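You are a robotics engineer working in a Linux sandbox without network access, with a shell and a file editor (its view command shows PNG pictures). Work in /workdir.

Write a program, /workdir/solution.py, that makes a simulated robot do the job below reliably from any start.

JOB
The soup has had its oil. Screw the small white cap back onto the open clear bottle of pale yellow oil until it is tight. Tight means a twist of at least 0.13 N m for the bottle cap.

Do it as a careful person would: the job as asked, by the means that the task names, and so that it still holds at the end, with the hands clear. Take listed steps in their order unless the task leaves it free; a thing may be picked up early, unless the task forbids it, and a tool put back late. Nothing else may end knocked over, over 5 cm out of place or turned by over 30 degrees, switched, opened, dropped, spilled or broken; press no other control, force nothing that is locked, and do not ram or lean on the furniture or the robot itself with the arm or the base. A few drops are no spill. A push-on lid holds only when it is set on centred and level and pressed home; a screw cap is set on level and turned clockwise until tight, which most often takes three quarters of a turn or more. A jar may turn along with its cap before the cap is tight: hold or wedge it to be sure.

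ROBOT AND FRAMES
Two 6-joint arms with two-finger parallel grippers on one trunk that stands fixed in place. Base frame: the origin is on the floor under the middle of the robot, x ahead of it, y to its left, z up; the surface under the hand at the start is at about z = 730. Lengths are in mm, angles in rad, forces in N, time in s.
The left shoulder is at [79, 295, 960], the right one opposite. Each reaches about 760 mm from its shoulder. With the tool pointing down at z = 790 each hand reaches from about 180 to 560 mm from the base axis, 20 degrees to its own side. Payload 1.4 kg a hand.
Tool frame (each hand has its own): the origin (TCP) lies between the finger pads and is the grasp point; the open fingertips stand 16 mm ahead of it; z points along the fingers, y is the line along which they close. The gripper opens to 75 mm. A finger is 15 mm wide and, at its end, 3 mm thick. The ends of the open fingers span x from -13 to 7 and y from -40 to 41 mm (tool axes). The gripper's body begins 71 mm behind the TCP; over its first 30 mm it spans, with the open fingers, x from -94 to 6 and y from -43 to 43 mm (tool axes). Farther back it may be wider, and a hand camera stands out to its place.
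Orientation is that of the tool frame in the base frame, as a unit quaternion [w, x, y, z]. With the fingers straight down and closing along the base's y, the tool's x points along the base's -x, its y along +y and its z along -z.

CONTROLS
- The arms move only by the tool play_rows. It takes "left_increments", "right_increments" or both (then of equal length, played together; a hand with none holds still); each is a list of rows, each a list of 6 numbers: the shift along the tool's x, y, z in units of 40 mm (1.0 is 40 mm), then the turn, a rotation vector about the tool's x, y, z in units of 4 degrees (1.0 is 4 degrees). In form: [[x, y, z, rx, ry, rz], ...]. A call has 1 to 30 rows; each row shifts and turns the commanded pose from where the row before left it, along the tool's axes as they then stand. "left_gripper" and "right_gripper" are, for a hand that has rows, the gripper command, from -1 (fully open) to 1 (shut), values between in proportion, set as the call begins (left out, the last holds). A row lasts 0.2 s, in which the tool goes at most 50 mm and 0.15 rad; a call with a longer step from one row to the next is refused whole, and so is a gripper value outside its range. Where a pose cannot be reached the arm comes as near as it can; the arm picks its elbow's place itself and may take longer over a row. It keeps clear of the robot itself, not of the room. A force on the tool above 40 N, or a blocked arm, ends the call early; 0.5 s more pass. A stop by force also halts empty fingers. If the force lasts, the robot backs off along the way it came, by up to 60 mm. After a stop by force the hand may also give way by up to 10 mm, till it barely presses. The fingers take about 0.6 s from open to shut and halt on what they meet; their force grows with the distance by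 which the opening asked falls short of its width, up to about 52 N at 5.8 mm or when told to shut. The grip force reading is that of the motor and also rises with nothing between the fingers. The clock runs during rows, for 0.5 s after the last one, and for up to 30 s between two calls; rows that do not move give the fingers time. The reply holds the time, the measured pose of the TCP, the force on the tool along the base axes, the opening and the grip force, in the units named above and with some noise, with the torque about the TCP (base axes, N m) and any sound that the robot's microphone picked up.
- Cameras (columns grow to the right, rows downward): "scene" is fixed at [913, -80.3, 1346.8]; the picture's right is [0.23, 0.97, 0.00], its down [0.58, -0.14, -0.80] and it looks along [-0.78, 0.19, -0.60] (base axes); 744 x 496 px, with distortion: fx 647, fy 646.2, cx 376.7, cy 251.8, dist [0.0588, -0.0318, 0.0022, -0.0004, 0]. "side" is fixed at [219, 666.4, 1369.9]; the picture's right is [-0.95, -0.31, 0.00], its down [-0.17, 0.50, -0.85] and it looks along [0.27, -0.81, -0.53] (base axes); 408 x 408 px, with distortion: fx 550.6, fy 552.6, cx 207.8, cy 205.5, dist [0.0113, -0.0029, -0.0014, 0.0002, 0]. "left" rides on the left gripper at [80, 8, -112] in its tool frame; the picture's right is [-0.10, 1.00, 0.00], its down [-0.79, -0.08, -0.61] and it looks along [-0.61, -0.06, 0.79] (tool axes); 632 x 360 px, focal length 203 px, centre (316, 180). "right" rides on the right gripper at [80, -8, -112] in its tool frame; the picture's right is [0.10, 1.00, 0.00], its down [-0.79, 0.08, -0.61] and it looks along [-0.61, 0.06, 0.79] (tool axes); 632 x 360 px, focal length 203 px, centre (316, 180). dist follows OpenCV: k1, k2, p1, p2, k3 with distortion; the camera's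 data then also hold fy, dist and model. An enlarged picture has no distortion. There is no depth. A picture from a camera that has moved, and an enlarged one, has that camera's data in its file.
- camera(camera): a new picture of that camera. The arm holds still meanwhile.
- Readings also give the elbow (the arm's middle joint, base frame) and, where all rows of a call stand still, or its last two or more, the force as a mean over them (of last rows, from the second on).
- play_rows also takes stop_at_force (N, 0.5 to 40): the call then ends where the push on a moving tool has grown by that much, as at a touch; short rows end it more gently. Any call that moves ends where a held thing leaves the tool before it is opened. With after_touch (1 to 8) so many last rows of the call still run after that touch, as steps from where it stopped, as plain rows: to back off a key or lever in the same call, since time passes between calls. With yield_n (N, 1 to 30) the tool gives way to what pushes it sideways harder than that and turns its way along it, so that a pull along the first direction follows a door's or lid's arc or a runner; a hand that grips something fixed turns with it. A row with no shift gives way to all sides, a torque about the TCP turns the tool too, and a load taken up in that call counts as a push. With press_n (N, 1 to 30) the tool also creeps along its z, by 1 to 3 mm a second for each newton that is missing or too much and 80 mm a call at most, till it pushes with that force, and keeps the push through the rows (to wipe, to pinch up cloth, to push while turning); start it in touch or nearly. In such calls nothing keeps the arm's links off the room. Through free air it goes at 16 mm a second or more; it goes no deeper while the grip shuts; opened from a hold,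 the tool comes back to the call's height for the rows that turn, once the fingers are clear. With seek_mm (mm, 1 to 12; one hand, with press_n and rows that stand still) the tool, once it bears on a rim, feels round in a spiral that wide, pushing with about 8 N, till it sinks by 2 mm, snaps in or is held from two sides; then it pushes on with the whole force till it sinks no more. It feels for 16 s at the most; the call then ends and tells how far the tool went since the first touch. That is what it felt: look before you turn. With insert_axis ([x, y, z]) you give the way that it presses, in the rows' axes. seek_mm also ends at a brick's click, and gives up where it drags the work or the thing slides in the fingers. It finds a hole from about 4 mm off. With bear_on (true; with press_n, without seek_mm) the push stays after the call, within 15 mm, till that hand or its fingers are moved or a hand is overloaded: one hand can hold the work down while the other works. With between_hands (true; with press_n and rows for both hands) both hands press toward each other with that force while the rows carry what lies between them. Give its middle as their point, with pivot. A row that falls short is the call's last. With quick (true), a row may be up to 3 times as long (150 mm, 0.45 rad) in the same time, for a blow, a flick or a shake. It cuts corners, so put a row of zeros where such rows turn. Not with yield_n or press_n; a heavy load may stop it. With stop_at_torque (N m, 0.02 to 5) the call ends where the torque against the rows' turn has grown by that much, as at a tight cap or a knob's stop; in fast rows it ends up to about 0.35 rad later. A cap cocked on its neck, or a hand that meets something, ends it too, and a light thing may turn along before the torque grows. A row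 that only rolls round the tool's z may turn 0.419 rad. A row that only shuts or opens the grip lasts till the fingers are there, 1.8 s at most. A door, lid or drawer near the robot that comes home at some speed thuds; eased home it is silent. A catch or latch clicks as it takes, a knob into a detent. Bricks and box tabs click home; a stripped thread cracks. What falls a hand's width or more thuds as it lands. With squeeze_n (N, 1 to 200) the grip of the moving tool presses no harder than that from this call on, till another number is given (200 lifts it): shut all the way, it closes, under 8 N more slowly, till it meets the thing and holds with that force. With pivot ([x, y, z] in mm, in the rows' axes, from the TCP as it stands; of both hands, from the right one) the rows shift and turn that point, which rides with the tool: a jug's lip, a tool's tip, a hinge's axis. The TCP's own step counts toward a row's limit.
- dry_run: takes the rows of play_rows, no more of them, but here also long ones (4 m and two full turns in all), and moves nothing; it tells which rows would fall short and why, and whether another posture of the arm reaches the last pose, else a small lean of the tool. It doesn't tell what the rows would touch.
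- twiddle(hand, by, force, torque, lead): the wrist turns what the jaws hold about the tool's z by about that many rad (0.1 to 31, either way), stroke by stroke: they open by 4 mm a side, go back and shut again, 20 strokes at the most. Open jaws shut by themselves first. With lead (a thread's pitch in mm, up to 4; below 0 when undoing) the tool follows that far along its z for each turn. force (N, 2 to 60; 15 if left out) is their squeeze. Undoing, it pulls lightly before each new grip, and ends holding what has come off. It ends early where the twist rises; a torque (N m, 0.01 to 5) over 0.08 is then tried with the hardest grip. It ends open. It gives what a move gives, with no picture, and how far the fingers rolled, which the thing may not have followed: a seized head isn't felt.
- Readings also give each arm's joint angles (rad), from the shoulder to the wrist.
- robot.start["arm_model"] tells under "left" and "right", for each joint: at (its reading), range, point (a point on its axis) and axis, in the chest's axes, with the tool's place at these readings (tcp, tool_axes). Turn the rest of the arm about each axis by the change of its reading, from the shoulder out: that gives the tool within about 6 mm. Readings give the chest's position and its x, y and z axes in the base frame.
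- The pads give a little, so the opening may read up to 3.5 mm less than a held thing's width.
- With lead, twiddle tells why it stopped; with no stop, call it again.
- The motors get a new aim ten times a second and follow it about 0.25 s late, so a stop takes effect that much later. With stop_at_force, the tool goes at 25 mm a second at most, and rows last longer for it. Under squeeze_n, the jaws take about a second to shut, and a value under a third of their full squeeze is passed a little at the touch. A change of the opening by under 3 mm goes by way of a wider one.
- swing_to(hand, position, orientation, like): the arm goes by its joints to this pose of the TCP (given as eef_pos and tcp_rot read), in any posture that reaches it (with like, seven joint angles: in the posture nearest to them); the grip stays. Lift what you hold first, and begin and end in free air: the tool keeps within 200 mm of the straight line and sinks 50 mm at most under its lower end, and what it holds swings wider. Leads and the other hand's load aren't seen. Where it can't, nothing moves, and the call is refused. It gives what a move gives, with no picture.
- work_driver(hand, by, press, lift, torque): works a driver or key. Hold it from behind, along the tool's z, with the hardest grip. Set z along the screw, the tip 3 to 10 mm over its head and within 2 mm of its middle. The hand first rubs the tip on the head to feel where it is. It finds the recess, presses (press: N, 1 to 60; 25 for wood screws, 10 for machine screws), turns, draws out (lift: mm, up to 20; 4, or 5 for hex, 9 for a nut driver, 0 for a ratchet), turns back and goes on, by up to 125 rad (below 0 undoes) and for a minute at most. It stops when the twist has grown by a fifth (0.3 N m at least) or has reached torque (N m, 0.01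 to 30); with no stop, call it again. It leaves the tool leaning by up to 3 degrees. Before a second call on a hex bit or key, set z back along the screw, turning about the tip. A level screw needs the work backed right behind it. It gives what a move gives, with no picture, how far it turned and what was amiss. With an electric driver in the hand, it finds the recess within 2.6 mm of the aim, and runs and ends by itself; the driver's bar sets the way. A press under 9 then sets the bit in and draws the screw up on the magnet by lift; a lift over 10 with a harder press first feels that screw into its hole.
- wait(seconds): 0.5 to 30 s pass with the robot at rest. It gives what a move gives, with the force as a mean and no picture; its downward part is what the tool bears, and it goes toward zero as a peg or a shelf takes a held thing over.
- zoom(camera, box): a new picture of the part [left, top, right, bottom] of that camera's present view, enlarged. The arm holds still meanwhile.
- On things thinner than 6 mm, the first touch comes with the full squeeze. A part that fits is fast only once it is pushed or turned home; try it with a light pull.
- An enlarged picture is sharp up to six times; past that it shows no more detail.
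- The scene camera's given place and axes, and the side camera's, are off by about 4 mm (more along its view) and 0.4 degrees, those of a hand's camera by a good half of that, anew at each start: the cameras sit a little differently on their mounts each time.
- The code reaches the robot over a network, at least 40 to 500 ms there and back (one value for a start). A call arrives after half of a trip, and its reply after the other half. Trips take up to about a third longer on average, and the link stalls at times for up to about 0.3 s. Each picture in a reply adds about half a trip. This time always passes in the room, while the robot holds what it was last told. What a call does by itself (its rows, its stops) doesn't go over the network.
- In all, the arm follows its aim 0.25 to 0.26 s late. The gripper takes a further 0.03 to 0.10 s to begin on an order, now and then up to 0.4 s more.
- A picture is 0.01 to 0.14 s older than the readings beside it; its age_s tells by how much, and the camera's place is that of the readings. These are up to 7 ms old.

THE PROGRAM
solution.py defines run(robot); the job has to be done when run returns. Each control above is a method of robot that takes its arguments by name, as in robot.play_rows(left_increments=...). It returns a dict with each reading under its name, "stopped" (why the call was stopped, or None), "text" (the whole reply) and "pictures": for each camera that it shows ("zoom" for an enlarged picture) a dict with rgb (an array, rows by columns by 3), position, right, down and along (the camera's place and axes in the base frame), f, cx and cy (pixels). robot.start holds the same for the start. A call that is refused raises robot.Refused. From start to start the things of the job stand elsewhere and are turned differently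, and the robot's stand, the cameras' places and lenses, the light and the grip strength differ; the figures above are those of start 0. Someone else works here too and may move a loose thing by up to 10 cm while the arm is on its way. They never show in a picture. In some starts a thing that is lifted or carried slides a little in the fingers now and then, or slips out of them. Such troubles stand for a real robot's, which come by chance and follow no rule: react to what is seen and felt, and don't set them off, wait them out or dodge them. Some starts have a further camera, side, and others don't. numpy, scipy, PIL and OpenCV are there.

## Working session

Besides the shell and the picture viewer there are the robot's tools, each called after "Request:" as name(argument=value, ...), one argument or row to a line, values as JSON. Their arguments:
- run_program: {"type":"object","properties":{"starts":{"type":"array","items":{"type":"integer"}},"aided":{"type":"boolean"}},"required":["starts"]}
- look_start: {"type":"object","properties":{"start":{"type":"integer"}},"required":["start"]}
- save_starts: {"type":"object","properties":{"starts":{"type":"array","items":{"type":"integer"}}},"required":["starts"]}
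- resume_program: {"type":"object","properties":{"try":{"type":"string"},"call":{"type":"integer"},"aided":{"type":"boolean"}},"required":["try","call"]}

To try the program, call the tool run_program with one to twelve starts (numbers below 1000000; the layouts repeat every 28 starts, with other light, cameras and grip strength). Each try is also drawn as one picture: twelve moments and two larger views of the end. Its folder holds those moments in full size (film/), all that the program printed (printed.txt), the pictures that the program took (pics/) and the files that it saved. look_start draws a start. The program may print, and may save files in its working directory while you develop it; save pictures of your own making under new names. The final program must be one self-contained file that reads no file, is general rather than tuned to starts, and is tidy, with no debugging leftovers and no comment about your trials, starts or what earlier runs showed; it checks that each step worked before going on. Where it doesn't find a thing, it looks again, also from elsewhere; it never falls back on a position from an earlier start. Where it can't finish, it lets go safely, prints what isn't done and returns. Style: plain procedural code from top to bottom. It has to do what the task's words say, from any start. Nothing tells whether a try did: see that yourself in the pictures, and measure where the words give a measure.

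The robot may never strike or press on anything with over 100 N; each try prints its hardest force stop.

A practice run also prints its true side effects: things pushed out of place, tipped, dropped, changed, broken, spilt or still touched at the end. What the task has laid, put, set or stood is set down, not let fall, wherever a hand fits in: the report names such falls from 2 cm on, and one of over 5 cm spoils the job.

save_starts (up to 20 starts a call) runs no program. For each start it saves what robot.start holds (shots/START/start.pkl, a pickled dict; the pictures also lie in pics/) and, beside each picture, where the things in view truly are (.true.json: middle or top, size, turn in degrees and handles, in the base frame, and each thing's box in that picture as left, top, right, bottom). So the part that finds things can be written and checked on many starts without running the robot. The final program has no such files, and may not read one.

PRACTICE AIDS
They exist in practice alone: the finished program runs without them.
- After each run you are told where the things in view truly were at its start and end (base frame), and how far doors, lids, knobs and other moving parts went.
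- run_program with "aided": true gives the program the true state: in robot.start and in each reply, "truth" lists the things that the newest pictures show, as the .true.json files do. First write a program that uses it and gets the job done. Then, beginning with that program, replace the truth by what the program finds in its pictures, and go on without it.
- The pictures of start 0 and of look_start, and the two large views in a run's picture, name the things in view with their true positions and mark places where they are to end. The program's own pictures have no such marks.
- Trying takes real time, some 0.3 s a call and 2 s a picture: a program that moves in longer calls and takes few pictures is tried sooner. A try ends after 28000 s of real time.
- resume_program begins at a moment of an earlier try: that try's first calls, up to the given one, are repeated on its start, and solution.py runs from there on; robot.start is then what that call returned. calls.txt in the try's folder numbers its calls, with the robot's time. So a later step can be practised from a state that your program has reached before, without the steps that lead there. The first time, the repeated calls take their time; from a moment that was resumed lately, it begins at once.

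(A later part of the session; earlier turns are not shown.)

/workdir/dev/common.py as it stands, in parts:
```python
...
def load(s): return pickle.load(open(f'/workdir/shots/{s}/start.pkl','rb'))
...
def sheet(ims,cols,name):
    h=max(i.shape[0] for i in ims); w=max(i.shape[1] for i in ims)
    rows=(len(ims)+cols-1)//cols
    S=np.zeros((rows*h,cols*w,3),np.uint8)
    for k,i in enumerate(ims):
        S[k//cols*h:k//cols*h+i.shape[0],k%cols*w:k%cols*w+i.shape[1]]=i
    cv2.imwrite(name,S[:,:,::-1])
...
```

View /workdir/v/a.png

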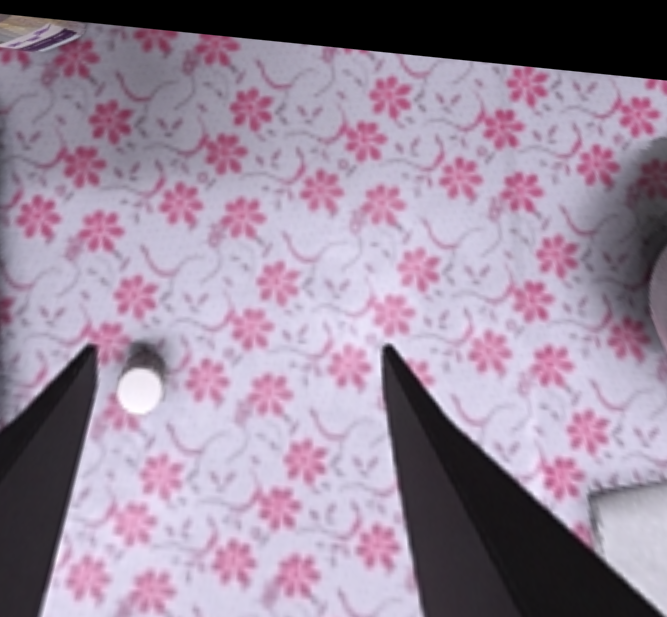

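```bash
cd /workdir/dev; cat > p0_head.py <<'E'
"""Screw the small white cap onto the open oil bottle.

Lengths are in mm and angles in rad.  A pose is a 4x4 matrix in the base frame.
"""
import cv2
import numpy as np
from scipy.spatial.transform import Rotation

TABLE = 730.0
UP = np.array([0.0, 0.0, 1.0])
DEG = np.pi / 180


class Trouble(Exception):
    """A step did not work; the text says what is not done."""


# ---------------------------------------------------------------- geometry

def rot(vector):
    return Rotation.from_rotvec(vector).as_matrix()


def rotvec(matrix):
    return Rotation.from_matrix(matrix).as_rotvec()


def frame(place, axes=np.eye(3)):
    pose = np.eye(4)
    pose[:3, :3], pose[:3, 3] = axes, place
    return pose


def apply(pose, points):
    return np.asarray(points, float) @ pose[:3, :3].T + pose[:3, 3]


def nudged(pose, step):
    """The pose shifted by step[:3] and turned about its own origin by step[3:], in base axes."""
    return frame(pose[:3, 3] + step[:3], rot(step[3:]) @ pose[:3, :3])


def gap(pose, goal):
    """The step that nudges pose onto goal."""
    return np.r_[goal[:3, 3] - pose[:3, 3], rotvec(goal[:3, :3] @ pose[:3, :3].T)]


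def tool_axes(heading, tilt):
    """Fingers down, then raised by tilt toward heading; they close along a level line."""
    return rot(UP * heading) @ rot([0, -tilt, 0]) @ np.diag([-1.0, 1.0, -1.0])


def level(heading):
    return np.array([np.cos(heading), np.sin(heading), 0.0])


def wrap(angle, period=2 * np.pi):
    return (angle + period / 2) % period - period / 2


E
cat > p1_cam.py <<'E'
# ---------------------------------------------------------------- cameras

def given_pose(picture):
    axes = np.c_[picture["right"], picture["down"], picture["along"]]
    return frame(picture["position"], Rotation.from_matrix(axes).as_matrix())


def project(view, points):
    """Pixel coordinates of base-frame points; far outside the picture for those behind it."""
    d = (np.asarray(points) - view["pose"][:3, 3]) @ view["pose"][:3, :3]
    depth = np.maximum(d[..., 2], 1e-3)
    x, y = d[..., 0] / depth, d[..., 1] / depth
    if view.get("dist") is not None:
        k1, k2, p1, p2, k3 = view["dist"]
        r2 = np.minimum(x * x + y * y, 1.0)
        scale = 1 + r2 * (k1 + r2 * (k2 + r2 * k3))
        x, y = (x * scale + 2 * p1 * x * y + p2 * (r2 + 2 * x * x),
                y * scale + 2 * p2 * x * y + p1 * (r2 + 2 * y * y))
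    pixels = np.stack([view["f"] * x + view["cx"], view.get("fy", view["f"]) * y + view["cy"]], -1) - 0.5
    pixels[d[..., 2] < 1] = -1e4
    return np.clip(pixels, -1e4, 1e4).astype(np.float32)


def sample(view, image, points):
    """The image's values at a 2-D array of base-frame points, and which of them are in view."""
    pixels = project(view, points)
    rows, columns = image.shape[:2]
    seen = (pixels.min(-1) > 0) & (pixels[..., 0] < columns - 1) & (pixels[..., 1] < rows - 1)
    return cv2.remap(image, pixels, None, cv2.INTER_LINEAR, borderMode=cv2.BORDER_REPLICATE), seen


def on_table(pose, rays):
    """Where rays, given in a camera's axes, meet the table."""
    rays = rays @ pose[:3, :3].T
    return pose[:3, 3] + rays * (TABLE - pose[2, 3]) / rays[:, 2:]


def blur(image, sigma):
    return cv2.GaussianBlur(image, (0, 0), sigma)


def grid(xs, ys, z):
    x, y = np.meshgrid(xs, ys, indexing="ij")
    return np.stack([x, y, np.full_like(x, z)], -1).astype(np.float32)


E
cat > p2_arm.py <<'E'
# ---------------------------------------------------------------- arms

JOINTS = [0, 1, 3, 4, 5, 6]
# Expected size of an arm's reading errors: six joint offsets, the tool's shift and turn on
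# the wrist, and the shift of the whole arm.
ERROR_SIZE = np.r_[[0.5 * DEG] * 3, [1.5 * DEG] * 3, [8.0] * 3, [2.5 * DEG] * 3, [4.0] * 3]


def make_arm(start, hand):
    model, chest = start["arm_model"][hand], np.array(start["chest position"])
    axes = np.array(model["axis"])[JOINTS]
    arm = {"hand": hand, "at": np.array(model["at"])[JOINTS], "range": np.array(model["range"])[JOINTS],
           "points": np.array(model["point"])[JOINTS] + chest,
           "axes": axes / np.linalg.norm(axes, axis=1, keepdims=True),
           "tool": frame(np.array(model["tcp"]) + chest,
                         Rotation.from_matrix(np.array(model["tool_axes"]).T).as_matrix()),
           "error": np.zeros(len(ERROR_SIZE)), "rest": np.zeros(6)}
    note_reading(arm, start)
    arm["aim"] = arm["read"]
    arm["camera"] = np.linalg.inv(arm["read"]) @ given_pose(start["pictures"][hand])
    return arm


def note_reading(arm, reply):
    hand = arm["hand"]
    axes = Rotation.from_quat(np.roll(reply[hand + "_tcp_rot"], -1)).as_matrix()
    arm["read"] = frame(reply[hand + "_eef_pos"], axes)
    arm["q"] = np.array(reply[hand + "_joint angles"])[JOINTS]
    arm["width"] = reply[hand + "_grip_width"]


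def forward(arm, q):
    """The tool's pose at these joint angles, and its 6x6 Jacobian."""
    chain, points, axes = np.eye(4), [], []
    for point, axis, turn in zip(arm["points"], arm["axes"], rot(arm["axes"] * (q - arm["at"])[:, None])):
        points.append(apply(chain, point))
        axes.append(chain[:3, :3] @ axis)
        chain = chain @ frame(point - turn @ point, turn)
    pose = chain @ arm["tool"]
    return pose, np.c_[np.cross(axes, pose[:3, 3] - np.array(points)), axes].T


def inverse(arm, goal, q):
    """Joint angles near q for a pose as the motors read it, and how far they fall short."""
    weight = np.r_[1, 1, 1, 200, 200, 200]
    for _ in range(40):
        pose, jacobian = forward(arm, q)
        miss, jacobian = gap(pose, goal) * weight, jacobian * weight[:, None]
        if np.linalg.norm(miss) < 0.02:
            break
        step = np.linalg.solve(jacobian.T @ jacobian + 50 * np.eye(6), jacobian.T @ miss)
        q = np.clip(q + step / max(1, np.abs(step).max() / 0.4), *arm["range"].T)
    return q, np.linalg.norm(miss)


def modelled(arm, q, read, error):
    """The tool's true pose, by the error model, where the motors read q and read."""
    pose = nudged(read, gap(forward(arm, q)[0], forward(arm, q + error[:6])[0]))
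    return frame(error[12:]) @ pose @ frame(error[6:9], rot(error[9:12]))


def true_pose(arm):
    """The model's pose, plus what the hand's last picture showed beyond the model."""
    return nudged(modelled(arm, arm["q"], arm["read"], arm["error"]), arm["rest"])


def joints_for(arm, goal, q):
    """The joint readings near q at which the tool is truly at goal, and how far they fall short."""
    error = arm["error"]
    bare = frame(-error[12:]) @ nudged(goal, -arm["rest"]) @ np.linalg.inv(frame(error[6:9], rot(error[9:12])))
    q, short = inverse(arm, bare, q + error[:6])
    return q - error[:6], short


E
cat > p3_survey.py <<'E'
# ---------------------------------------------------------------- where the cameras truly are
# The tablecloth's print is matched between pictures.  One adjustment then gives the true pose
# of every picture and the errors of both arms.

CELL = 1.5
CLOTH = grid(np.arange(100, 900, CELL), np.arange(-600, 700, CELL), TABLE)
PATCH = 16
FIXED_SIZE = np.r_[[6.0] * 3, [0.4 * DEG] * 3]
REST_SIZE = np.r_[[1.0] * 3, [0.25 * DEG] * 3]


def cloth_print(view):
    """The picture's red pattern laid onto the table, and where whole patches of it are sharp."""
    rgb = view["rgb"].astype(np.float32)
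    red, seen = sample(view, (rgb[..., 0] - rgb[..., 1]) / (rgb.sum(2) + 60), CLOTH)
    offset = CLOTH - view["pose"][:3, 3].astype(np.float32)
    seen &= (offset @ view["pose"][:3, 2]) ** 2 < 6 * view["f"] * (view["pose"][2, 3] - TABLE)
    pattern = (blur(red, 1) - blur(red, 6)) * seen
    usable = cv2.erode(seen.astype(np.uint8), np.ones((2 * PATCH + 1,) * 2, np.uint8)) > 0
    usable &= cv2.blur(pattern ** 2, (2 * PATCH + 1,) * 2) > 0.005 ** 2
    return {"pattern": pattern, "usable": usable, "pose": view["pose"]}


def match_prints(new, old, reach):
    """Table points of the new print, and the points of the old one that look the same."""
    m = int(reach / CELL)
    edge, here, there = PATCH + m, [], []
    cells = np.argwhere((new["usable"] & old["usable"])[edge:-edge:16, edge:-edge:16]) * 16 + edge
    for i, j in cells:
        score = cv2.matchTemplate(old["pattern"][i - edge:i + edge + 1, j - edge:j + edge + 1],
                                  new["pattern"][i - PATCH:i + PATCH + 1, j - PATCH:j + PATCH + 1],
                                  cv2.TM_CCOEFF_NORMED)
        peaks = (score > 0.72) & (score == cv2.dilate(score, np.ones((5, 5), np.uint8)))
        for a, b in np.argwhere(peaks[1:-1, 1:-1]) + 1:
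            low, high = score[[a - 1, a], [b, b - 1]], score[[a + 1, a], [b, b + 1]]
            shift = np.array([a, b]) - m + 0.5 * (low - high) / (low + high - 2 * score[a, b] - 1e-6)
            here.append(CLOTH[i, j])
            there.append(CLOTH[i, j] + CELL * np.r_[shift, 0])
    return np.array(here, float).reshape(-1, 3), np.array(there, float).reshape(-1, 3)


def table_jacobian(pose, points):
    """How the table points that a camera sees move when the camera is nudged."""
    rays = points - pose[:3, 3]
    motion = np.concatenate([np.broadcast_to(np.eye(3), (len(rays), 3, 3)),
                             np.cross(np.eye(3), rays[:, None]).transpose(0, 2, 1)], 2)
    return (motion - rays[:, :, None] / rays[:, 2, None, None] * motion[:, 2:])[:, :2]


def rays_to(pose, points):
    return (points - pose[:3, 3]) @ pose[:3, :3]


def agreeing(here, there, tolerance):
    if len(here) < 12:
        return np.zeros(len(here), bool)
    chosen = cv2.findHomography(here[:, :2], there[:, :2], cv2.RANSAC, tolerance)[1].ravel() > 0
    return chosen & (chosen.sum() >= 10)


def rough_pose(view, old, anchor):
    """The pose that fits the old print and moves the anchor least: the print repeats."""
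    here, there = match_prints(cloth_print(view), old, 60)
    best, least = view["pose"], 45.0
    for _ in range(6):
        chosen = agreeing(here, there, 3.0)
        if not chosen.any():
            break
        pose, rays = view["pose"], rays_to(view["pose"], here[chosen])
        for _ in range(4):
            points = on_table(pose, rays)
            rows = np.vstack([table_jacobian(pose, points).reshape(-1, 6), np.diag([0.1] * 3 + [10] * 3)])
            miss = np.r_[(there[chosen] - points)[:, :2].ravel(), np.zeros(6)]
            pose = nudged(pose, np.linalg.lstsq(rows, miss, rcond=None)[0])
        moved = np.linalg.norm(apply(pose @ np.linalg.inv(view["pose"]), anchor) - anchor)
        if moved < least:
            best, least = pose, moved
        here, there = here[~chosen], there[~chosen]
    return best


def expected_pose(view, error):
    arm = view["arm"]
    return modelled(arm, view["q"], view["read"], error) @ arm["camera"]


def adjust(world):
    """Least-squares poses of all pictures and errors of both arms."""
    views, arms, count = world["views"], [world["left"], world["right"]], len(ERROR_SIZE)
    first = 6 * len(views)
    for _ in range(3):
        normal, pull = np.zeros((first + 2 * count,) * 2), np.zeros(first + 2 * count)

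        def add(columns, rows, miss):
            normal[np.ix_(columns, columns)] += rows.T @ rows
            pull[columns] += rows.T @ miss

        for k, arm in enumerate(arms):
            add(first + k * count + np.arange(count), np.diag(1 / ERROR_SIZE), -arm["error"] / ERROR_SIZE)
        for k, view in enumerate(views):
            own = 6 * k + np.arange(6)
            if view["arm"] is None:
                add(own, np.diag(1 / FIXED_SIZE), gap(view["pose"], given_pose(view)) / FIXED_SIZE)
                continue
            error = view["arm"]["error"]
            expected = expected_pose(view, error)
            if "slope" not in view or k == len(views) - 1:
                view["slope"] = np.array([gap(expected, expected_pose(view, error + step)) / step.sum()
                                          for step in np.diag(0.01 * ERROR_SIZE)]).T
            columns = np.r_[own, first + (view["arm"] is arms[1]) * count + np.arange(count)]
            add(columns, np.c_[np.eye(6), -view["slope"]] / REST_SIZE[:, None],
                gap(view["pose"], expected) / REST_SIZE)
        for a, rays_a, b, rays_b in world["links"]:
            here, there = on_table(views[a]["pose"], rays_a), on_table(views[b]["pose"], rays_b)
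            miss = (there - here)[:, :2]
            spread = np.sqrt(1 + (miss ** 2).sum(1, keepdims=True) / (1 + 4 * np.median(miss ** 2)))
            rows = np.concatenate([table_jacobian(views[a]["pose"], here),
                                   -table_jacobian(views[b]["pose"], there)], 2)
            add(np.r_[6 * a + np.arange(6), 6 * b + np.arange(6)],
                (rows / spread[:, :, None]).reshape(-1, 12), (miss / spread).ravel())
        step = np.linalg.solve(normal, pull)
        for k, view in enumerate(views):
            view["pose"] = nudged(view["pose"], step[6 * k:6 * k + 6])
        for k, arm in enumerate(arms):
            arm["error"] = arm["error"] + step[first + k * count:first + (k + 1) * count]
    for view in views:
        if view["arm"] is not None:
            arm = view["arm"]
            arm["rest"] = gap(modelled(arm, view["q"], view["read"], arm["error"]),
                              view["pose"] @ np.linalg.inv(arm["camera"]))


def survey(world, name, picture):
    """Adds a picture to the adjustment and returns it as a view with its true pose."""
    arm, views = world.get(name), world["views"]
    view = dict(picture, name=name, arm=arm, pose=given_pose(picture), matches=0)
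    anchor = np.array([450.0, 0.0, TABLE])
    if arm is not None:
        view.update(q=arm["q"], read=arm["read"], pose=true_pose(arm) @ arm["camera"])
        anchor = true_pose(arm)[:3, 3]
    if views and not any(old["name"] == name and old["matches"] for old in views):
        view["pose"] = rough_pose(view, cloth_print(views[0]), anchor)
    partners = [k for k, old in enumerate(views) if "print" in old]
    views.append(view)
    links = world["links"]
    for reach in (20, 5):
        new, world["links"], view["matches"] = cloth_print(view), list(links), 0
        for k in partners:
            old = views[k]["print"]
            old["pose"], drift = old["pose"], np.abs(gap(old["pose"], views[k]["pose"]) / [2, 2, 2, .005, .005, .005]).max()
            if drift > 1:
                old = views[k]["print"] = cloth_print(views[k])
            here, there = match_prints(new, old, reach)
            chosen = agreeing(here, there, 1.5)
            if chosen.any():
                world["links"].append((len(views) - 1, rays_to(new["pose"], here[chosen]),
                                       k, rays_to(old["pose"], there[chosen])))
                view["matches"] += chosen.sum()
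        adjust(world)
    view["print"] = cloth_print(view)
    for old in [old for old in views if old["name"] == name][1:-2]:
        old.pop("print", None)
    return view


def make_world(start):
    world = {"left": make_arm(start, "left"), "right": make_arm(start, "right"), "views": [], "links": []}
    for name in ("scene", "left", "right", "side"):
        if name in start["pictures"]:
            survey(world, name, start["pictures"][name])
    return world


E
cat > mk.sh <<'E'
#!/bin/sh
cd /workdir/dev; cat p[0-8]*.py > lib.py; [ -n "$1" ] && cat lib.py "$@" > ../solution.py; true
E
chmod +x mk.sh; ./mk.sh; cat > t1.py <<'E'
from lib import *
import pickle,time,sys
np.set_printoptions(precision=1,suppress=True,linewidth=200)
def show(s): return np.r_[s[:3],s[3:]/DEG]
for s in (11,0):
    st,out=pickle.load(open(f'../runs/005_start{s}/out.pkl','rb'))
    t=time.time(); w=make_world(st); print('t',time.time()-t)
    for k,(n,a,r) in enumerate(out):
        if n=='play_rows': note_reading(w['left'],r); note_reading(w['right'],r)
        if n=='camera' and (k>16 or k<2):
            h=a['camera']; t=time.time(); before=true_pose(w[h]); v=survey(w,h,r['pictures'][h]); v['jump']=gap(before,true_pose(w[h])); v['t']=time.time()-t
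    for v in w['views']:
        if v['arm'] is None: print(v['name'],show(gap(given_pose(v),v['pose'])))
        else: print(v['name'][0],v['matches'],v['read'][:3,3],'rest',show(gap(expected_pose(v,v['arm']['error']),v['pose'])),'jump',show(v.get('jump',np.zeros(6))),round(v.get('t',0),1))
    for h in ('left','right'): e=w[h]['error']; print(e[:6]/DEG,show(e[6:12]),e[12:])
E
python3 t1.py
```

```text
t 7.208206415176392
scene [ 0.9 -4.8 -3.7  0.2  0.4 -0. ]
l 233 [310.8 123.3 986.5] rest [ 0.5  0.7 -1.   0.1 -0.1  0.1] jump [0. 0. 0. 0. 0. 0.] 0
r 510 [263.3 -73.3 985.6] rest [-0.4 -0.7 -0.8  0.1  0.  -0.2] jump [0. 0. 0. 0. 0. 0.] 0
side [ 0.2  6.2 -6.  -0.   0.1  0.4]
l 724 [378.3 200.8 904.6] rest [ 0.4 -0.8  0.2 -0.  -0.1  0. ] jump [-1.5 -2.2  1.3 -0.3  0.2 -0.1] 2.1
l 1079 [386.1 203.3 897.1] rest [ 0.2 -0.6  0.1 -0.1 -0.2 -0. ] jump [ 0.2  0.1 -0.5 -0.1 -0.2 -0.1] 2.4
l 1018 [420.1 150.3 902.5] rest [ 0.7  1.1 -0.6 -0.  -0.3  0.3] jump [ 1.2  4.8 -1.3  0.1 -0.   0.2] 2.6
l 906 [421.3 151.7 896. ] rest [ 0.5  0.7 -1.  -0.1 -0.1  0.3] jump [-0.9 -1.1 -1.   0.2  0.4  0.1] 2.0
l 929 [418.9 149.2 895.7] rest [-0.8  0.3 -0.1  0.   0.  -0.2] jump [-1.3 -0.   0.5 -0.1  0.1 -0.5] 1.9
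l 857 [420.4 151.3 896.4] rest [1.5 1.1 0.4 0.1 0.1 0.2] jump [ 0.2  1.9 -0.2  0.2  0.2  0.4] 2.1
l 650 [421.2 149.4 896.7] rest [ 1.   0.1  0.   0.1  0.  -0. ] jump [-1.5 -0.9 -1.3  0.1 -0.1 -0.2] 1.7
l 624 [538.  127.8 902. ] rest [-0.1 -0.2  0.7  0.1  0.2 -0.2] jump [-1.4 -1.2  1.4 -0.1  0.2 -0.1] 1.6
l 538 [540.6 128.2 807.8] rest [-0.5 -0.   0.8  0.1  0.1 -0.2] jump [-0.4  0.3  0.8 -0.  -0.1  0. ] 1.5
l 629 [540.2 127.6 805.1] rest [-0.5  1.3  0.6  0.1  0.   0.1] jump [ 0.7  1.9  0.3  0.  -0.1  0.2] 2.0
l 488 [595.1 148.4 792.4] rest [-1.  -0.5  0.8  0.1  0.3 -0. ] jump [-1.  -1.9 -0.3 -0.   0.3 -0.1] 1.5
l 555 [597.1 149.6 890.9] rest [-1.2 -0.6 -0.4  0.1  0.3 -0.2] jump [-0.5 -0.5 -0.9 -0.   0.  -0.2] 1.7
l 881 [451.6 197.  944.7] rest [-0.7 -0.9 -0.1 -0.   0.1 -0.2] jump [ 0.5 -0.4  0.6 -0.2 -0.1  0. ] 2.4
l 1066 [332.5 328.6 990. ] rest [ 0.3 -1.9 -0.7 -0.1 -0.4 -0. ] jump [ 1.1 -0.5  0.2 -0.1 -0.5  0.2] 3.2
r 1234 [ 343.7  -48.3 1001.7] rest [-0.   0.6 -0.4 -0.2  0.   0.1] jump [ 1.8  3.7  3.6 -1.2 -0.2 -0.1] 3.3
r 1501 [418.4  47.3 981.1] rest [ 1.2  0.4  3.9  1.3 -1.4 -0.1] jump [ 5.5  2.2  8.8  1.4 -1.4 -0.2] 2.7
r 0 [450.8 120.7 951.3] rest [-0.7  0.2 -1.1 -0.4  0.3 -0.1] jump [-2.1 -1.1 -4.2 -0.8  0.8  0. ] 1.9
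r 126 [450.4 140.4 933.2] rest [ 0.6 -0.7 -0.4 -0.3  0.3 -0. ] jump [-2.  -1.6 -3.6 -0.1  0.2  0.1] 1.4
r 187 [450.8 138.8 944. ] rest [ 0.1 -1.2 -1.   0.2  0.3  0. ] jump [-6.3  0.7 -1.7  0.4  0.1  0.1] 2.2
r 124 [448.6 142.  932.6] rest [-0.8  0.9  0.1 -0.6  0.2  0.2] jump [ 0.6 -0.9 -1.8 -0.6  0.2 -0.1] 1.5
r 0 [481.6 138.5 947.5] rest [-0.  0.  0.  0.  0. -0.] jump [ 0.3 -0.3  1.1  0.4 -0.1 -0.1] 1.3
r 1273 [350.4 -48.  993.3] rest [-0.4  0.7 -0.6 -0.2 -0.1 -0. ] jump [-1.   0.2 -2.2 -0.5  0.2  0.1] 3.4
[ 0.1 -0.   0.7  0.8  0.6 -1.4] [-0.6  3.2 -2.9  0.1 -0.   3.4] [ 6.1 -4.5 -4. ]
[ 0.  -0.5  1.2 -2.4  1.2 -0.2] [-2.9  2.2 -3.6 -0.3 -0.7 -0.6] [-6.6  3.9 -4.5]
t 5.436105966567993
scene [-9.9  6.4 -9.8 -0.1 -0.6 -0.2]
l 184 [328.5 221.4 986. ] rest [ 0.3  0.2 -0.8 -0.1 -0.3  0.2] jump [0. 0. 0. 0. 0. 0.] 0
r 426 [260.1 -83.6 985.8] rest [ 0.8  0.7 -0.4 -0.  -0.4 -0.1] jump [0. 0. 0. 0. 0. 0.] 0
side [-3.4 -4.1 -4.5  0.2  0.  -0.1]
l 778 [378.1 203.  901.3] rest [ 0.7  0.8  0.2 -0.  -0.2  0.1] jump [ 0.4  0.7 -0.   0.1  0.2 -0. ] 1.7
l 1124 [386.4 202.7 896.2] rest [ 0.2 -0.5  0.3 -0.  -0.2 -0.1] jump [-0.1 -1.7 -0.7 -0.  -0.  -0.2] 2.6
l 1002 [420.1 151.8 901.6] rest [ 0.9  0.9 -0.1 -0.1 -0.3  0.2] jump [-1.   5.  -0.8 -0.3  0.4  0.3] 3.1
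l 815 [421.  150.6 895.9] rest [ 0.4  1.  -0.8 -0.1 -0.   0.3] jump [-3.   0.1 -1.3 -0.2  0.9  0.1] 2.3
l 986 [419.9 149.  896.9] rest [-0.6  0.  -0.2  0.   0.  -0.2] jump [-1.6 -1.2  0.   0.1  0.1 -0.5] 2.0
l 922 [420.7 151.8 896.9] rest [ 1.1  1.  -0.   0.1 -0.   0.2] jump [ 0.6  2.2 -0.6  0.2  0.   0.4] 2.7
l 696 [419.9 149.2 897.7] rest [1.5 0.  0.3 0.1 0.1 0.1] jump [-0.4 -1.1 -0.7 -0.1  0.1 -0.2] 2.5
l 547 [538.7 127.5 903. ] rest [-0.6 -0.3  0.3  0.2  0.  -0.1] jump [-2.2 -1.4  1.2  0.1 -0.1 -0.2] 2.2
l 497 [542.6 126.4 807.7] rest [ 0.1  0.3  1.2  0.1  0.1 -0.2] jump [ 0.5  0.4  1.4 -0.1  0.1 -0. ] 1.9
l 602 [540.8 128.1 805.1] rest [-0.9  0.4  1.1  0.1  0.  -0.1] jump [-0.7  0.1  0.5  0.  -0.   0.1] 1.7
l 421 [598.3 148.  793.4] rest [-1.3 -0.9  0.5  0.2  0.3  0. ] jump [-0.7 -0.8 -1.3  0.1  0.2  0.2] 1.6
l 461 [597.8 149.  889.4] rest [-1.3 -1.  -0.7  0.2  0.3  0. ] jump [-0.2 -0.2 -1.  -0.   0.1 -0. ] 1.4
l 833 [450.5 196.9 945.8] rest [-1.  -0.5 -0.2 -0.   0.2 -0.1] jump [-0.2 -0.1  0.8 -0.2 -0.1 -0.1] 2.5
l 1156 [332.7 328.6 988.1] rest [ 0.6 -1.5 -1.4 -0.3 -0.3 -0. ] jump [ 1.7 -1.  -0.1 -0.3 -0.5  0.1] 3.1
r 1097 [ 347.2  -51.3 1000.8] rest [-0.3  1.1  0.  -0.1 -0.3  0.1] jump [-5.4  0.8 -1.4 -0.5  1.7  0.4] 2.5
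r 1509 [420.8  49.4 981.6] rest [-0.8 -1.1  0.1 -0.2 -0.1 -0.1] jump [-2.  -1.5 -1.4 -0.1  0.2 -0.1] 2.7
r 1134 [451.5 120.4 952.1] rest [-0.3 -0.7 -0.2 -0.1  0.3 -0.1] jump [-0.5  1.3 -1.8  0.2  0.5  0.1] 2.9
r 842 [451.2 140.6 931.4] rest [ 0.6 -0.8 -0.5  0.   0.2  0.1] jump [ 0.4  0.6 -0.1  0.1 -0.1  0.2] 2.4
r 610 [450.6 139.1 945.3] rest [-0.4 -0.9  0.3  0.2  0.1 -0.2] jump [-1.3 -1.7  1.   0.1 -0.1 -0.3] 2.1
r 690 [450.2 141.6 932.6] rest [-0.4  0.6 -0.1 -0.2  0.1  0.2] jump [-0.3  2.9 -1.  -0.3  0.2  0.3] 2.3
r 170 [481.7 140.2 947.5] rest [ 0.7  0.3 -0.1  0.   0.1  0.2] jump [ 1.1 -0.2  0.4  0.2 -0.   0. ] 1.4
r 1210 [349.8 -49.7 994.5] rest [ 0.1  0.9  0.8  0.1 -0.2  0.2] jump [ 0.3  1.   1.3  0.1 -0.3  0. ] 2.8
[ 0.3  0.   0.6  1.9  0.7 -1. ] [-0.9 -0.4  0.4  0.3  0.1  2.4] [ 5.2 -1.1 -3.8]
[ 0.5  0.6 -0.2  2.4  3.3  0.8] [-0.7  7.3  0.4 -0.4 -0.2  4.1] [ 0.7  0.1 -2.2]
```

```bash
cd /workdir/dev; cat > t2.py <<'E'
from lib import *
from common import load
np.set_printoptions(precision=0,suppress=True)
def back(c,u,v,z):
    d=c['along']+c['right']*(u-c['cx'])/c['f']+c['down']*(v-c['cy'])/c['f']; return c['position']+d*(z-c['position'][2])/d[2]
c=load(10)['pictures']['scene']
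for z in (893,):
    for u,v in ((152,151),(563,128),(138,221),(565,188)): print(z,back(c,u,v,z))
for z in (850,840,830): print(back(c,565,210,z))
c=load(20)['pictures']['scene']
for u,v in ((88,277),(124,345),(498,212),(462,178)): print(back(c,u,v,893))
c=load(7)['pictures']['scene']
for u,v in ((85,204),(694,195)): print(back(c,u,v,893))
for z in (850,840,830): print(back(c,694,230,z))
# bottle heights from a zoom
import json
c=json.load(open('../runs/004_start0/pics/001_zoom.json')); c={k:np.array(v) for k,v in c.items()}; c['pose']=given_pose(c)
im=cv2.imread('../runs/004_start0/pics/001_zoom.png'); 
d=load(0); w=make_world(d); c['pose']=w['views'][0]['pose']; print(gap(given_pose(c),c['pose']))
a=np.linspace(0,2*np.pi,60)
im=(255*(im/255.)**0.6).astype(np.uint8); im=cv2.resize(im,None,fx=2,fy=2)
for z,r in ((874,11),(840,11.5)):
    p=project(c,np.c_[328+r*np.cos(a),46+r*np.sin(a),z+0*a]); cv2.polylines(im,[(p*2).astype(np.int32)],True,(0,255,0),1)
for z in (730,790,810,830):
    b=np.radians(109+45+np.arange(4)*90); p=project(c,np.c_[328+25.5*np.cos(b),46+25.5*np.sin(b),z+0*b]); cv2.polylines(im,[(p*2).astype(np.int32)],True,(0,255,255),1)
cv2.imwrite('../v/a.png',im[:,500:1000])
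E
python3 t2.py
```

```text
893 [ -17. -419.  893.]
893 [  4. 460. 893.]
893 [ 193. -421.  893.]
893 [194. 405. 893.]
[212. 408. 850.]
[202. 414. 840.]
[192. 419. 830.]
[ -37. -437.  893.]
[ 188. -428.  893.]
[199. 384. 893.]
[ 37. 410. 893.]
[ 239. -391.  893.]
[223. 397. 893.]
[241. 401. 850.]
[224. 411. 840.]
[208. 420. 830.]
[-0.  3. -5. -0. -0. -0.]
```

View /workdir/v/a.png

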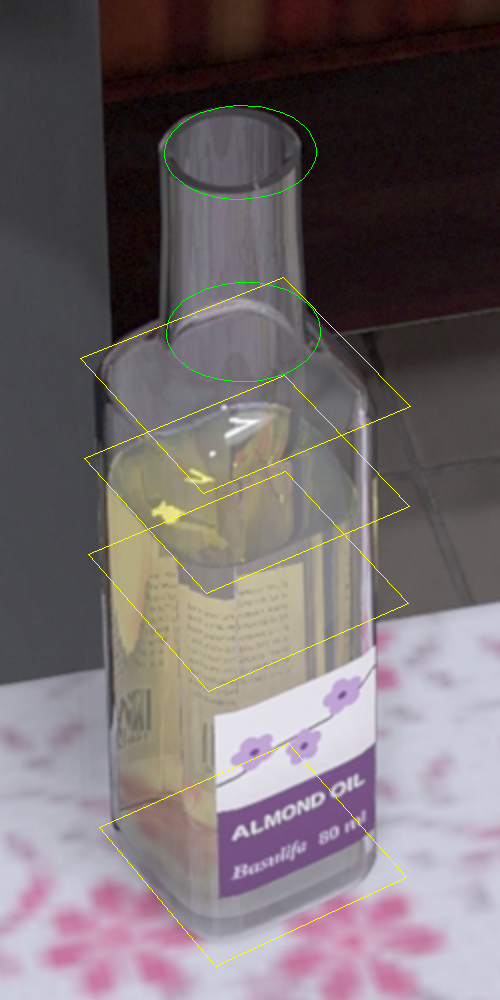

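```bash
cd /workdir/dev; cat > t3.py <<'E'
from lib import *
import pickle
np.set_printoptions(precision=2,suppress=True,linewidth=200)
L=[];T=[]
for s in (0,10,11):
    st,out=pickle.load(open(f'../runs/005_start{s}/out.pkl','rb'))
    A={h:make_arm(st,h) for h in ('left','right')}
    for n,a,r in out:
        if n=='play_rows':
            h=list(a)[0].split('_')[0]; arm=A[h]; note_reading(arm,r)
            for row in a[h+'_increments']: arm['aim']=arm['aim']@frame(np.array(row[:3])*40,rot(np.array(row[3:])*4*DEG))
            qc,_=inverse(arm,arm['aim'],arm['q']); Jm=forward(arm,arm['q'])[1]
            L.append(qc-arm['q']); T.append(Jm.T@np.r_[np.array(r[h+'_force'])/1000,r[h+'_moment']])
L=np.array(L);T=np.array(T)
for j in range(6):
    p=np.polyfit(L[:,j],T[:,j],1); print(j,p,np.std(T[:,j]-np.polyval(p,L[:,j])),np.std(T[:,j]),np.std(L[:,j])*1000)
E
python3 t3.py
```

```text
0 [-38.7   -0.04] 0.40921092104666307 0.43760697000010446 4.0066567004540925
1 [6.71 0.17] 0.8077207555061986 0.8126622659155379 13.337856865118262
2 [-123.43    0.31] 1.179682256008658 1.6550570604995738 9.405049990098542
3 [81.85  0.4 ] 1.083134210537474 1.245749238985746 7.51816977264872
4 [ 4.59 -0.  ] 0.18079979166908935 0.18209295606406856 4.724411462337558
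5 [-10.26  -0.01] 0.08948177915653456 0.10173654122673847 4.719034215955503
```

```bash
cd /workdir/dev; python3 - <<'E'
s=open('p3_survey.py').read()
s=s.replace('''            old = views[k]["print"]
            old["pose"], drift = old["pose"], np.abs(gap(old["pose"], views[k]["pose"]) / [2, 2, 2, .005, .005, .005]).max()
            if drift > 1:
                old = views[k]["print"] = cloth_print(views[k])
''','''            if np.abs(gap(views[k]["print"]["pose"], views[k]["pose"]) / REST_SIZE).max() > 1.5:
                views[k]["print"] = cloth_print(views[k])
            old = views[k]["print"]
''')
s=s.replace('''def make_world(start):
    world = {"left"''','''def make_world(robot):
    start = robot.start
    world = {"robot": robot, "left"''')
s=s.rstrip()+'''


def look(world, name):
    return survey(world, name, world["robot"].camera(camera=name)["pictures"][name])


def close_up(world, view, point, radius):
    """An enlarged picture round a point, from a camera that has not moved since view."""
    u, v = project(view, np.array([point]))[0]
    rows, columns = view["rgb"].shape[:2]
    half = np.clip(view["f"] * radius / ((point - view["pose"][:3, 3]) @ view["pose"][:3, 2]),
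                   rows / 12, rows / 2)
    wide = half * columns / rows
    u, v = np.clip(u, wide, columns - wide), np.clip(v, half, rows - half)
    box = [int(u - wide), int(v - half), int(u + wide), int(v + half)]
    picture = world["robot"].zoom(camera=view["name"], box=box)["pictures"]["zoom"]
    return dict(picture, name=view["name"], pose=view["pose"])


'''
open('p3_survey.py','w').write(s)
E
cat > p4_move.py <<'E'
# ---------------------------------------------------------------- moving

# How far a joint's command must lead it before its friction lets it move.
SLACK = np.array([4, 13, 10, 7, 5, 5]) * 1e-3


def note_reply(world, reply):
    for hand in ("left", "right"):
        note_reading(world[hand], reply)
    return reply


def play(world, arm, aims, **options):
    """Plays one row for each aim (a pose as the motors read it)."""
    for first in range(0, len(aims), 30):
        rows = []
        for aim in aims[first:first + 30]:
            step = np.linalg.inv(arm["aim"]) @ aim
            rows.append([*(step[:3, 3] / 40), *(rotvec(step[:3, :3]) / (4 * DEG))])
            arm["aim"] = aim
        reply = note_reply(world, world["robot"].play_rows(**{arm["hand"] + "_increments": rows}, **options))
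        if reply["stopped"]:
            arm["aim"] = arm["read"]
            break
    return reply


def steps_to(start, goal, shift, turn):
    step = gap(start, goal)
    count = int(np.ceil(max(np.linalg.norm(step[:3]) / shift, np.linalg.norm(step[3:]) / turn, 1)))
    return [nudged(start, step * k / count) for k in range(1, count + 1)]


def aims_for(arm, poses):
    """Aims that take the tool through these true poses, each joint led by its slack."""
    aims, q, lead = [], arm["q"], np.zeros(6)
    for pose in poses:
        next_q, short = joints_for(arm, pose, q)
        if short > 1:
            raise Trouble(f"the {arm['hand']} hand cannot reach {pose[:3, 3].round()}")
        lead = np.clip(lead + 2 * (next_q - q), -0.8 * SLACK, 0.8 * SLACK)
        aims.append(forward(arm, next_q + lead)[0])
        q = next_q
    return aims


def move(world, arm, *goals, shift=25.0, turn=0.11, **options):
    """Straight lines through true poses."""
    poses = [true_pose(arm)]
    for goal in goals:
        poses += steps_to(poses[-1], goal, shift, turn)
    aims = [arm["aim"]]
    for aim in aims_for(arm, poses[1:]):
        aims += steps_to(aims[-1], aim, 48, 0.145)
    return play(world, arm, aims[1:], **options)


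def settle(world, arm, goal, within=0.7, tries=6):
    """Works the joints' friction off until the tool is truly at goal; returns what is left in mm."""
    for _ in range(tries):
        left = gap(true_pose(arm), goal)
        if np.linalg.norm(left[:3]) < within and np.linalg.norm(left[3:]) < 0.01 * within:
            break
        miss = joints_for(arm, goal, arm["q"])[0] - arm["q"]
        lead = inverse(arm, arm["aim"], arm["q"])[0] - arm["q"]
        way = np.sign(miss)
        lead = np.where(np.abs(miss) > 0.0012, way * np.maximum(0.6 * SLACK, way * lead) + 0.8 * miss, 0.7 * lead)
        play(world, arm, steps_to(arm["aim"], forward(arm, arm["q"] + lead)[0], 20, 0.1))
    return np.linalg.norm(gap(true_pose(arm), goal)[:3])


def grip(world, arm, opening, squeeze=200):
    """Sets the jaws' opening in mm and gives them time to get there."""
    options = {arm["hand"] + "_gripper": 1 - opening / 37.5, "squeeze_n": squeeze}
    play(world, arm, [arm["aim"]] * (3 if squeeze == 200 else 6), **options)
    return arm["width"]


E
cat > dbg.py <<'E'


import pickle, traceback, time
np.set_printoptions(precision=2, suppress=True, linewidth=200)
LOG = open('log.txt', 'w')
SAVED = []
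def log(*a):
    print(*a, file=LOG, flush=True)
def show(s): return np.r_[s[:3], s[3:] / DEG]
def keep(tag, view):
    SAVED.append((tag, {k: v for k, v in view.items() if k not in ('arm', 'print', 'slope')}))
class Spy:
    def __init__(self, robot):
        self.robot, self.start, self.Refused, self.n = robot, robot.start, robot.Refused, 0
    def __getattr__(self, name):
        def call(**k):
            r = getattr(self.robot, name)(**k); self.n += 1
            if name in ('camera', 'zoom'): return r
            h = k.get('hand') or ('left' if 'left_increments' in k else 'right')
            extra = [l for l in r['text'].split('\n') if not l.startswith(('left_', 'right_', 'chest', 't:')) and 'joints allow' not in l]
            opts = {a: (len(b) if 'incr' in a else b) for a, b in k.items() if a not in ('position', 'orientation', 'like')}
            if name == 'dry_run': log(f'  #{self.n} dry', extra); return r
            log(f'  #{self.n} t={r["t"]} {name[:5]}', str(opts).replace('_increments', '').replace("'", ''), r[h + '_eef_pos'], 'F', r[h + '_force'], r[h + '_moment'], 'w', r[h + '_grip_width'], r[h + '_grip_force'], r['stopped'] or '', *extra)
            return r
        return call
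def run(robot):
    try:
        job(Spy(robot))
    except Exception:
        log(traceback.format_exc()); print(traceback.format_exc()[-300:])
    pickle.dump(SAVED, open('views.pkl', 'wb'))
E
cat > e1.py <<'E'
def job(robot):
    w = make_world(robot); L, R = w['left'], w['right']
    B = np.array([466., 131, 730]); C = np.array([540., 140, 730])
    def shots(tag, pt, rad, cams=('left',)):
        for c in cams:
            v = look(w, c) if c in ('left', 'right') else [x for x in w['views'] if x['name'] == c][0]
            keep(tag + '_' + c, v); keep(tag + '_' + c + '_z', close_up(w, v, np.array(pt, float), rad))
    def go(arm, g, **k):
        move(w, arm, g, **k); log('moved', show(gap(true_pose(arm), g))); settle(w, arm, g); log('settled', show(gap(true_pose(arm), g)))
    go(L, frame([420, 200, 960], tool_axes(-10 * DEG, 0))); shots('b', B + [0, 0, 120], 60)
    go(L, frame([480, 250, 900], tool_axes(-10 * DEG, 10 * DEG))); shots('c', C, 40)
    hd = 57 * DEG; A = tool_axes(hd, 73 * DEG)
    G = frame(B + [0, 0, 78] - 9 * level(hd), A)
    pre = frame(G[:3, 3] - 60 * level(hd), A)
    move(w, R, frame(pre[:3, 3] + [0, 0, 130], tool_axes(hd, 50 * DEG))); shots('r0', B + [0, 0, 80], 80, ['right'])
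    go(R, frame(pre[:3, 3] + [0, 0, 40], A)); shots('r1', B + [0, 0, 80], 80, ['right'])
    go(R, pre); shots('r2', B + [0, 0, 80], 80, ['right', 'scene'])
    go(R, G); shots('r3', B + [0, 0, 80], 80, ['right', 'scene'])
    grip(w, R, 0, 10); grip(w, R, 0); shots('r4', B + [0, 0, 80], 80, ['right', 'scene', 'side'])
    log('right true', show(gap(G, true_pose(R))))
    A = tool_axes(70 * DEG, 0)
    move(w, L, frame([500, 200, 900], tool_axes(70 * DEG, 0)))
    shots('c1', C, 40)
    grip(w, L, 44)
    log(robot.dry_run(left_increments=[[*((np.linalg.inv(L['aim']) @ frame(C + [0, 0, 20], A))[:3, 3] / 40), 0, 0, 0]])['text'])
E
./mk.sh dbg.py e1.py
```

```text
(no output)
```

Request:
run_program(
  starts=[17],
)

```text
start 17: the program ran to its end; ended at 64 s after 50 calls; force stops 0; side effects: almond oil is still touched; picture: runs/007_start17/film.png
truly, at the start (base frame, mm): almond oil bottle middle [466.0, 131.0, 802.0], turned -33.0 degrees; green pepper piece middle [439.0, -102.0, 824.0], turned 90.0 degrees; onion piece middle [471.0, -55.0, 823.0], turned 90.0 degrees; salt shaker middle [360.0, 420.0, 774.0], turned 100.0 degrees; marrow piece middle [450.0, -123.0, 823.0], turned 90.0 degrees; tomato piece middle [434.0, -144.0, 821.0], turned 90.0 degrees; marrow piece middle [508.0, -42.0, 825.0], turned 90.0 degrees; pumpkin piece middle [506.0, -62.0, 822.0], turned 90.0 degrees; tomato piece middle [501.0, -90.0, 822.0], turned 90.0 degrees; marrow piece middle [448.0, -181.0, 824.0], turned 90.0 degrees; tomato piece middle [478.0, -142.0, 820.0], turned 90.0 degrees; bottle cap middle [403.0, -255.0, 867.0], turned 87.0 degrees; onion piece middle [476.0, -178.0, 823.0], turned 90.0 degrees; pepper shaker middle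 [350.0, 500.0, 774.0], turned 70.0 degrees; glass serving bowl middle [493.0, -122.0, 786.0], turned 90.0 degrees; tomato piece middle [517.0, -147.0, 824.0], turned 90.0 degrees
truly, at the end (base frame, mm): almond oil bottle middle [465.0, 132.0, 802.0], turned -33.0 degrees; bottle cap middle [540.0, 140.0, 738.0], turned 90.0 degrees; marrow piece middle [508.0, -42.0, 825.0], turned 90.0 degrees; onion piece middle [471.0, -55.0, 823.0], turned 90.0 degrees; pumpkin piece middle [506.0, -62.0, 822.0], turned 90.0 degrees; marrow piece middle [549.0, -71.0, 824.0], turned 90.0 degrees; tomato piece middle [501.0, -90.0, 822.0], turned 90.0 degrees; marrow piece middle [543.0, -90.0, 823.0], turned 90.0 degrees; glass serving bowl middle [493.0, -122.0, 786.0], turned 90.0 degrees; serving tray middle [482.0, -123.0, 739.0], turned 90.0 degrees; tomato piece middle [536.0, -122.0, 821.0], turned 90.0 degrees; tomato piece middle [478.0, -142.0, 820.0], turned 90.0 degrees; tomato piece middle [434.0, -144.0, 821.0], turned 90.0 degrees; bread slice middle [627.0, -73.0, 759.0]; onion piece middle [476.0, -178.0, 823.0], turned 90.0 degrees; bread slice middle [639.0, -107.0, 769.0]
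```

```bash
cd /workdir/dev; cat > sv.py <<'E'
# usage: sv.py run cols scale tag-substring...
import sys
from common import *
d=sorted(glob.glob('/workdir/runs/*'+sys.argv[1]))[-1]; V=pickle.load(open(d+'/views.pkl','rb'))
import re
ims=[]; sc=float(sys.argv[3])
for t,v in V:
    if any(re.search(p,t) for p in sys.argv[4:]):
        i=(255*(v['rgb']/255.)**0.75).astype(np.uint8); k=sc*632/i.shape[1]; i=cv2.resize(i,None,fx=k,fy=k,interpolation=cv2.INTER_AREA); cv2.putText(i,t,(4,16),0,0.55,(255,255,0),2); ims.append(i)
sheet(ims,int(sys.argv[2]),'/workdir/v/a.png'); print(d,len(ims))
E
cut -c1-220 $(ls -d ../runs/*_start17 | tail -1)/log.txt; python3 sv.py start17 3 0.8 '^b.*z' '^c.*z' 'r[124]_right$' 'r[24]_right_z' 'r4_s.*z'
```

```text
  #1 t=9.8 play_ {left: 6} [410.3, 201.7, 963.3] F [-8.2, 2.3, -3.1] [0.02, -0.05, 0.07] w 74.9 0.1 
moved [ 2.64  1.18  0.75  0.1  -0.45 -0.01]
  #2 t=10.7 play_ {left: 1} [413.7, 203.1, 963.9] F [-6.8, 0.8, -2.2] [0.02, -0.03, 0.06] w 74.9 0.0 
  #3 t=11.5 play_ {left: 1} [412.7, 202.7, 963.3] F [4.7, -1.8, 1.1] [-0.02, 0.02, -0.01] w 74.9 0.1 
  #4 t=12.4 play_ {left: 1} [412.7, 203.1, 963.2] F [-2.6, 0.6, -1.7] [0.01, -0.07, 0.01] w 74.9 0.0 
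  #5 t=13.3 play_ {left: 1} [413.1, 203.3, 963.5] F [0.0, -0.4, -0.9] [-0.02, 0.02, -0.01] w 74.9 0.1 
  #6 t=14.2 play_ {left: 1} [413.1, 202.2, 963.5] F [1.2, 0.1, -0.4] [-0.01, 0.03, -0.03] w 74.9 0.0 
  #7 t=15.1 play_ {left: 1} [413.8, 202.3, 966.2] F [4.7, -1.4, 1.5] [0.06, 0.0, 0.02] w 74.9 0.0 
settled [-0.89  0.59 -2.21  0.05  0.24  0.22]
  #10 t=19.9 play_ {left: 4} [472.4, 253.1, 901.2] F [6.8, -0.7, 1.6] [0.01, 0.06, 0.02] w 74.9 0.1 
moved [ 0.69 -1.16  2.64 -0.11 -0.06 -0.2 ]
  #11 t=20.8 play_ {left: 1} [471.8, 252.7, 902.6] F [-4.8, 0.4, -1.5] [0.01, -0.03, 0.03] w 74.9 0.0 
  #12 t=21.6 play_ {left: 1} [473.2, 252.5, 903.0] F [-0.5, 1.2, -1.3] [0.01, -0.01, 0.02] w 74.9 0.0 
  #13 t=22.5 play_ {left: 1} [471.8, 252.4, 903.2] F [-3.5, 0.9, -1.7] [0.01, -0.06, 0.05] w 74.9 0.0 
  #14 t=23.4 play_ {left: 1} [473.9, 252.3, 903.3] F [-1.1, 0.3, -1.2] [0.03, 0.03, 0.01] w 74.9 0.1 
  #15 t=24.3 play_ {left: 1} [472.3, 251.8, 903.3] F [-0.2, -0.1, -1.0] [0.01, -0.02, 0.0] w 74.9 0.0 
  #16 t=25.2 play_ {left: 1} [472.5, 252.0, 903.2] F [-3.0, 0.3, -0.5] [0.02, 0.02, 0.01] w 74.9 0.1 
settled [ 0.6  -0.04  0.66 -0.02 -0.18 -0.08]
  #19 t=31.2 play_ {right: 12} [425.5, 60.0, 940.1] F [-0.3, -0.3, 2.0] [-0.04, 0.05, -0.07] w 74.8 0.0 
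  #22 t=35.3 play_ {right: 4} [428.6, 60.6, 837.2] F [1.1, 1.9, 2.8] [-0.11, 0.07, -0.06] w 74.8 0.0 
moved [ 0.16  1.    1.44  0.31 -0.31  0.2 ]
  #23 t=36.2 play_ {right: 1} [428.5, 62.3, 839.6] F [1.1, 0.4, 2.5] [-0.04, 0.01, -0.04] w 74.8 0.0 
  #24 t=37.0 play_ {right: 1} [429.1, 61.3, 838.5] F [0.6, 0.2, -0.1] [-0.01, -0.01, 0.02] w 74.8 0.0 
settled [-0.28  0.34  0.08  0.12  0.05  0.2 ]
  #27 t=39.7 play_ {right: 2} [428.6, 62.8, 796.3] F [-2.6, -3.2, 3.4] [-0.08, 0.07, 0.01] w 74.8 0.0 
moved [ 0.47  0.61 -0.15  0.37 -0.17  0.25]
  #28 t=40.6 play_ {right: 1} [429.0, 63.9, 796.0] F [-1.2, -1.4, 2.5] [-0.09, -0.01, 0.03] w 74.8 0.1 
settled [ 0.15 -0.42 -0.   -0.23 -0.13  0.14]
  #32 t=43.2 play_ {right: 3} [459.5, 112.2, 796.7] F [-4.9, -4.8, 3.7] [0.07, -0.1, 0.03] w 74.8 0.0 
moved [ 0.79  1.14 -0.09  0.13 -0.06  0.23]
  #33 t=44.1 play_ {right: 1} [460.0, 114.5, 797.6] F [-4.7, -4.9, 3.7] [0.01, -0.08, 0.02] w 74.8 0.0 
  #34 t=45.0 play_ {right: 1} [461.4, 114.5, 798.5] F [-1.7, -1.3, 0.9] [0.01, -0.01, -0.03] w 74.8 0.1 
  #35 t=45.8 play_ {right: 1} [461.3, 113.6, 798.0] F [0.8, 0.1, 1.5] [-0.04, -0.01, -0.02] w 74.8 0.1 
  #36 t=46.7 play_ {right: 1} [460.6, 113.4, 797.2] F [0.8, 0.7, 0.8] [0.03, 0.02, -0.03] w 74.8 0.0 
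settled [-0.28 -0.03 -0.62 -0.02  0.04  0.16]
  #40 t=53.1 play_ {right: 6, right_gripper: 1.0, squeeze_n: 10} [461.1, 112.1, 796.4] F [1.2, 0.2, 1.0] [-0.03, 0.07, -0.01] w 35.3 13.4 
  #41 t=54.4 play_ {right: 3, right_gripper: 1.0, squeeze_n: 200} [461.2, 112.0, 796.4] F [0.2, 1.2, 1.4] [-0.02, 0.03, -0.05] w 34.6 54.3 
right true [ 0.35 -3.92 -0.39 -0.32  0.1  -0.  ]
  #46 t=59.6 play_ {left: 13} [489.7, 194.5, 905.5] F [-5.8, 1.4, -1.3] [0.07, -0.01, -0.07] w 74.9 0.0 
  #49 t=64.2 play_ {left: 3, left_gripper: -0.17333333333333334, squeeze_n: 200} [489.8, 194.0, 905.4] F [-4.5, 1.3, -1.0] [0.04, -0.04, 0.02] w 44.0 0.1 
  #50 dry ['every row is in reach']
every row is in reach
/workdir/runs/007_start17 10
```

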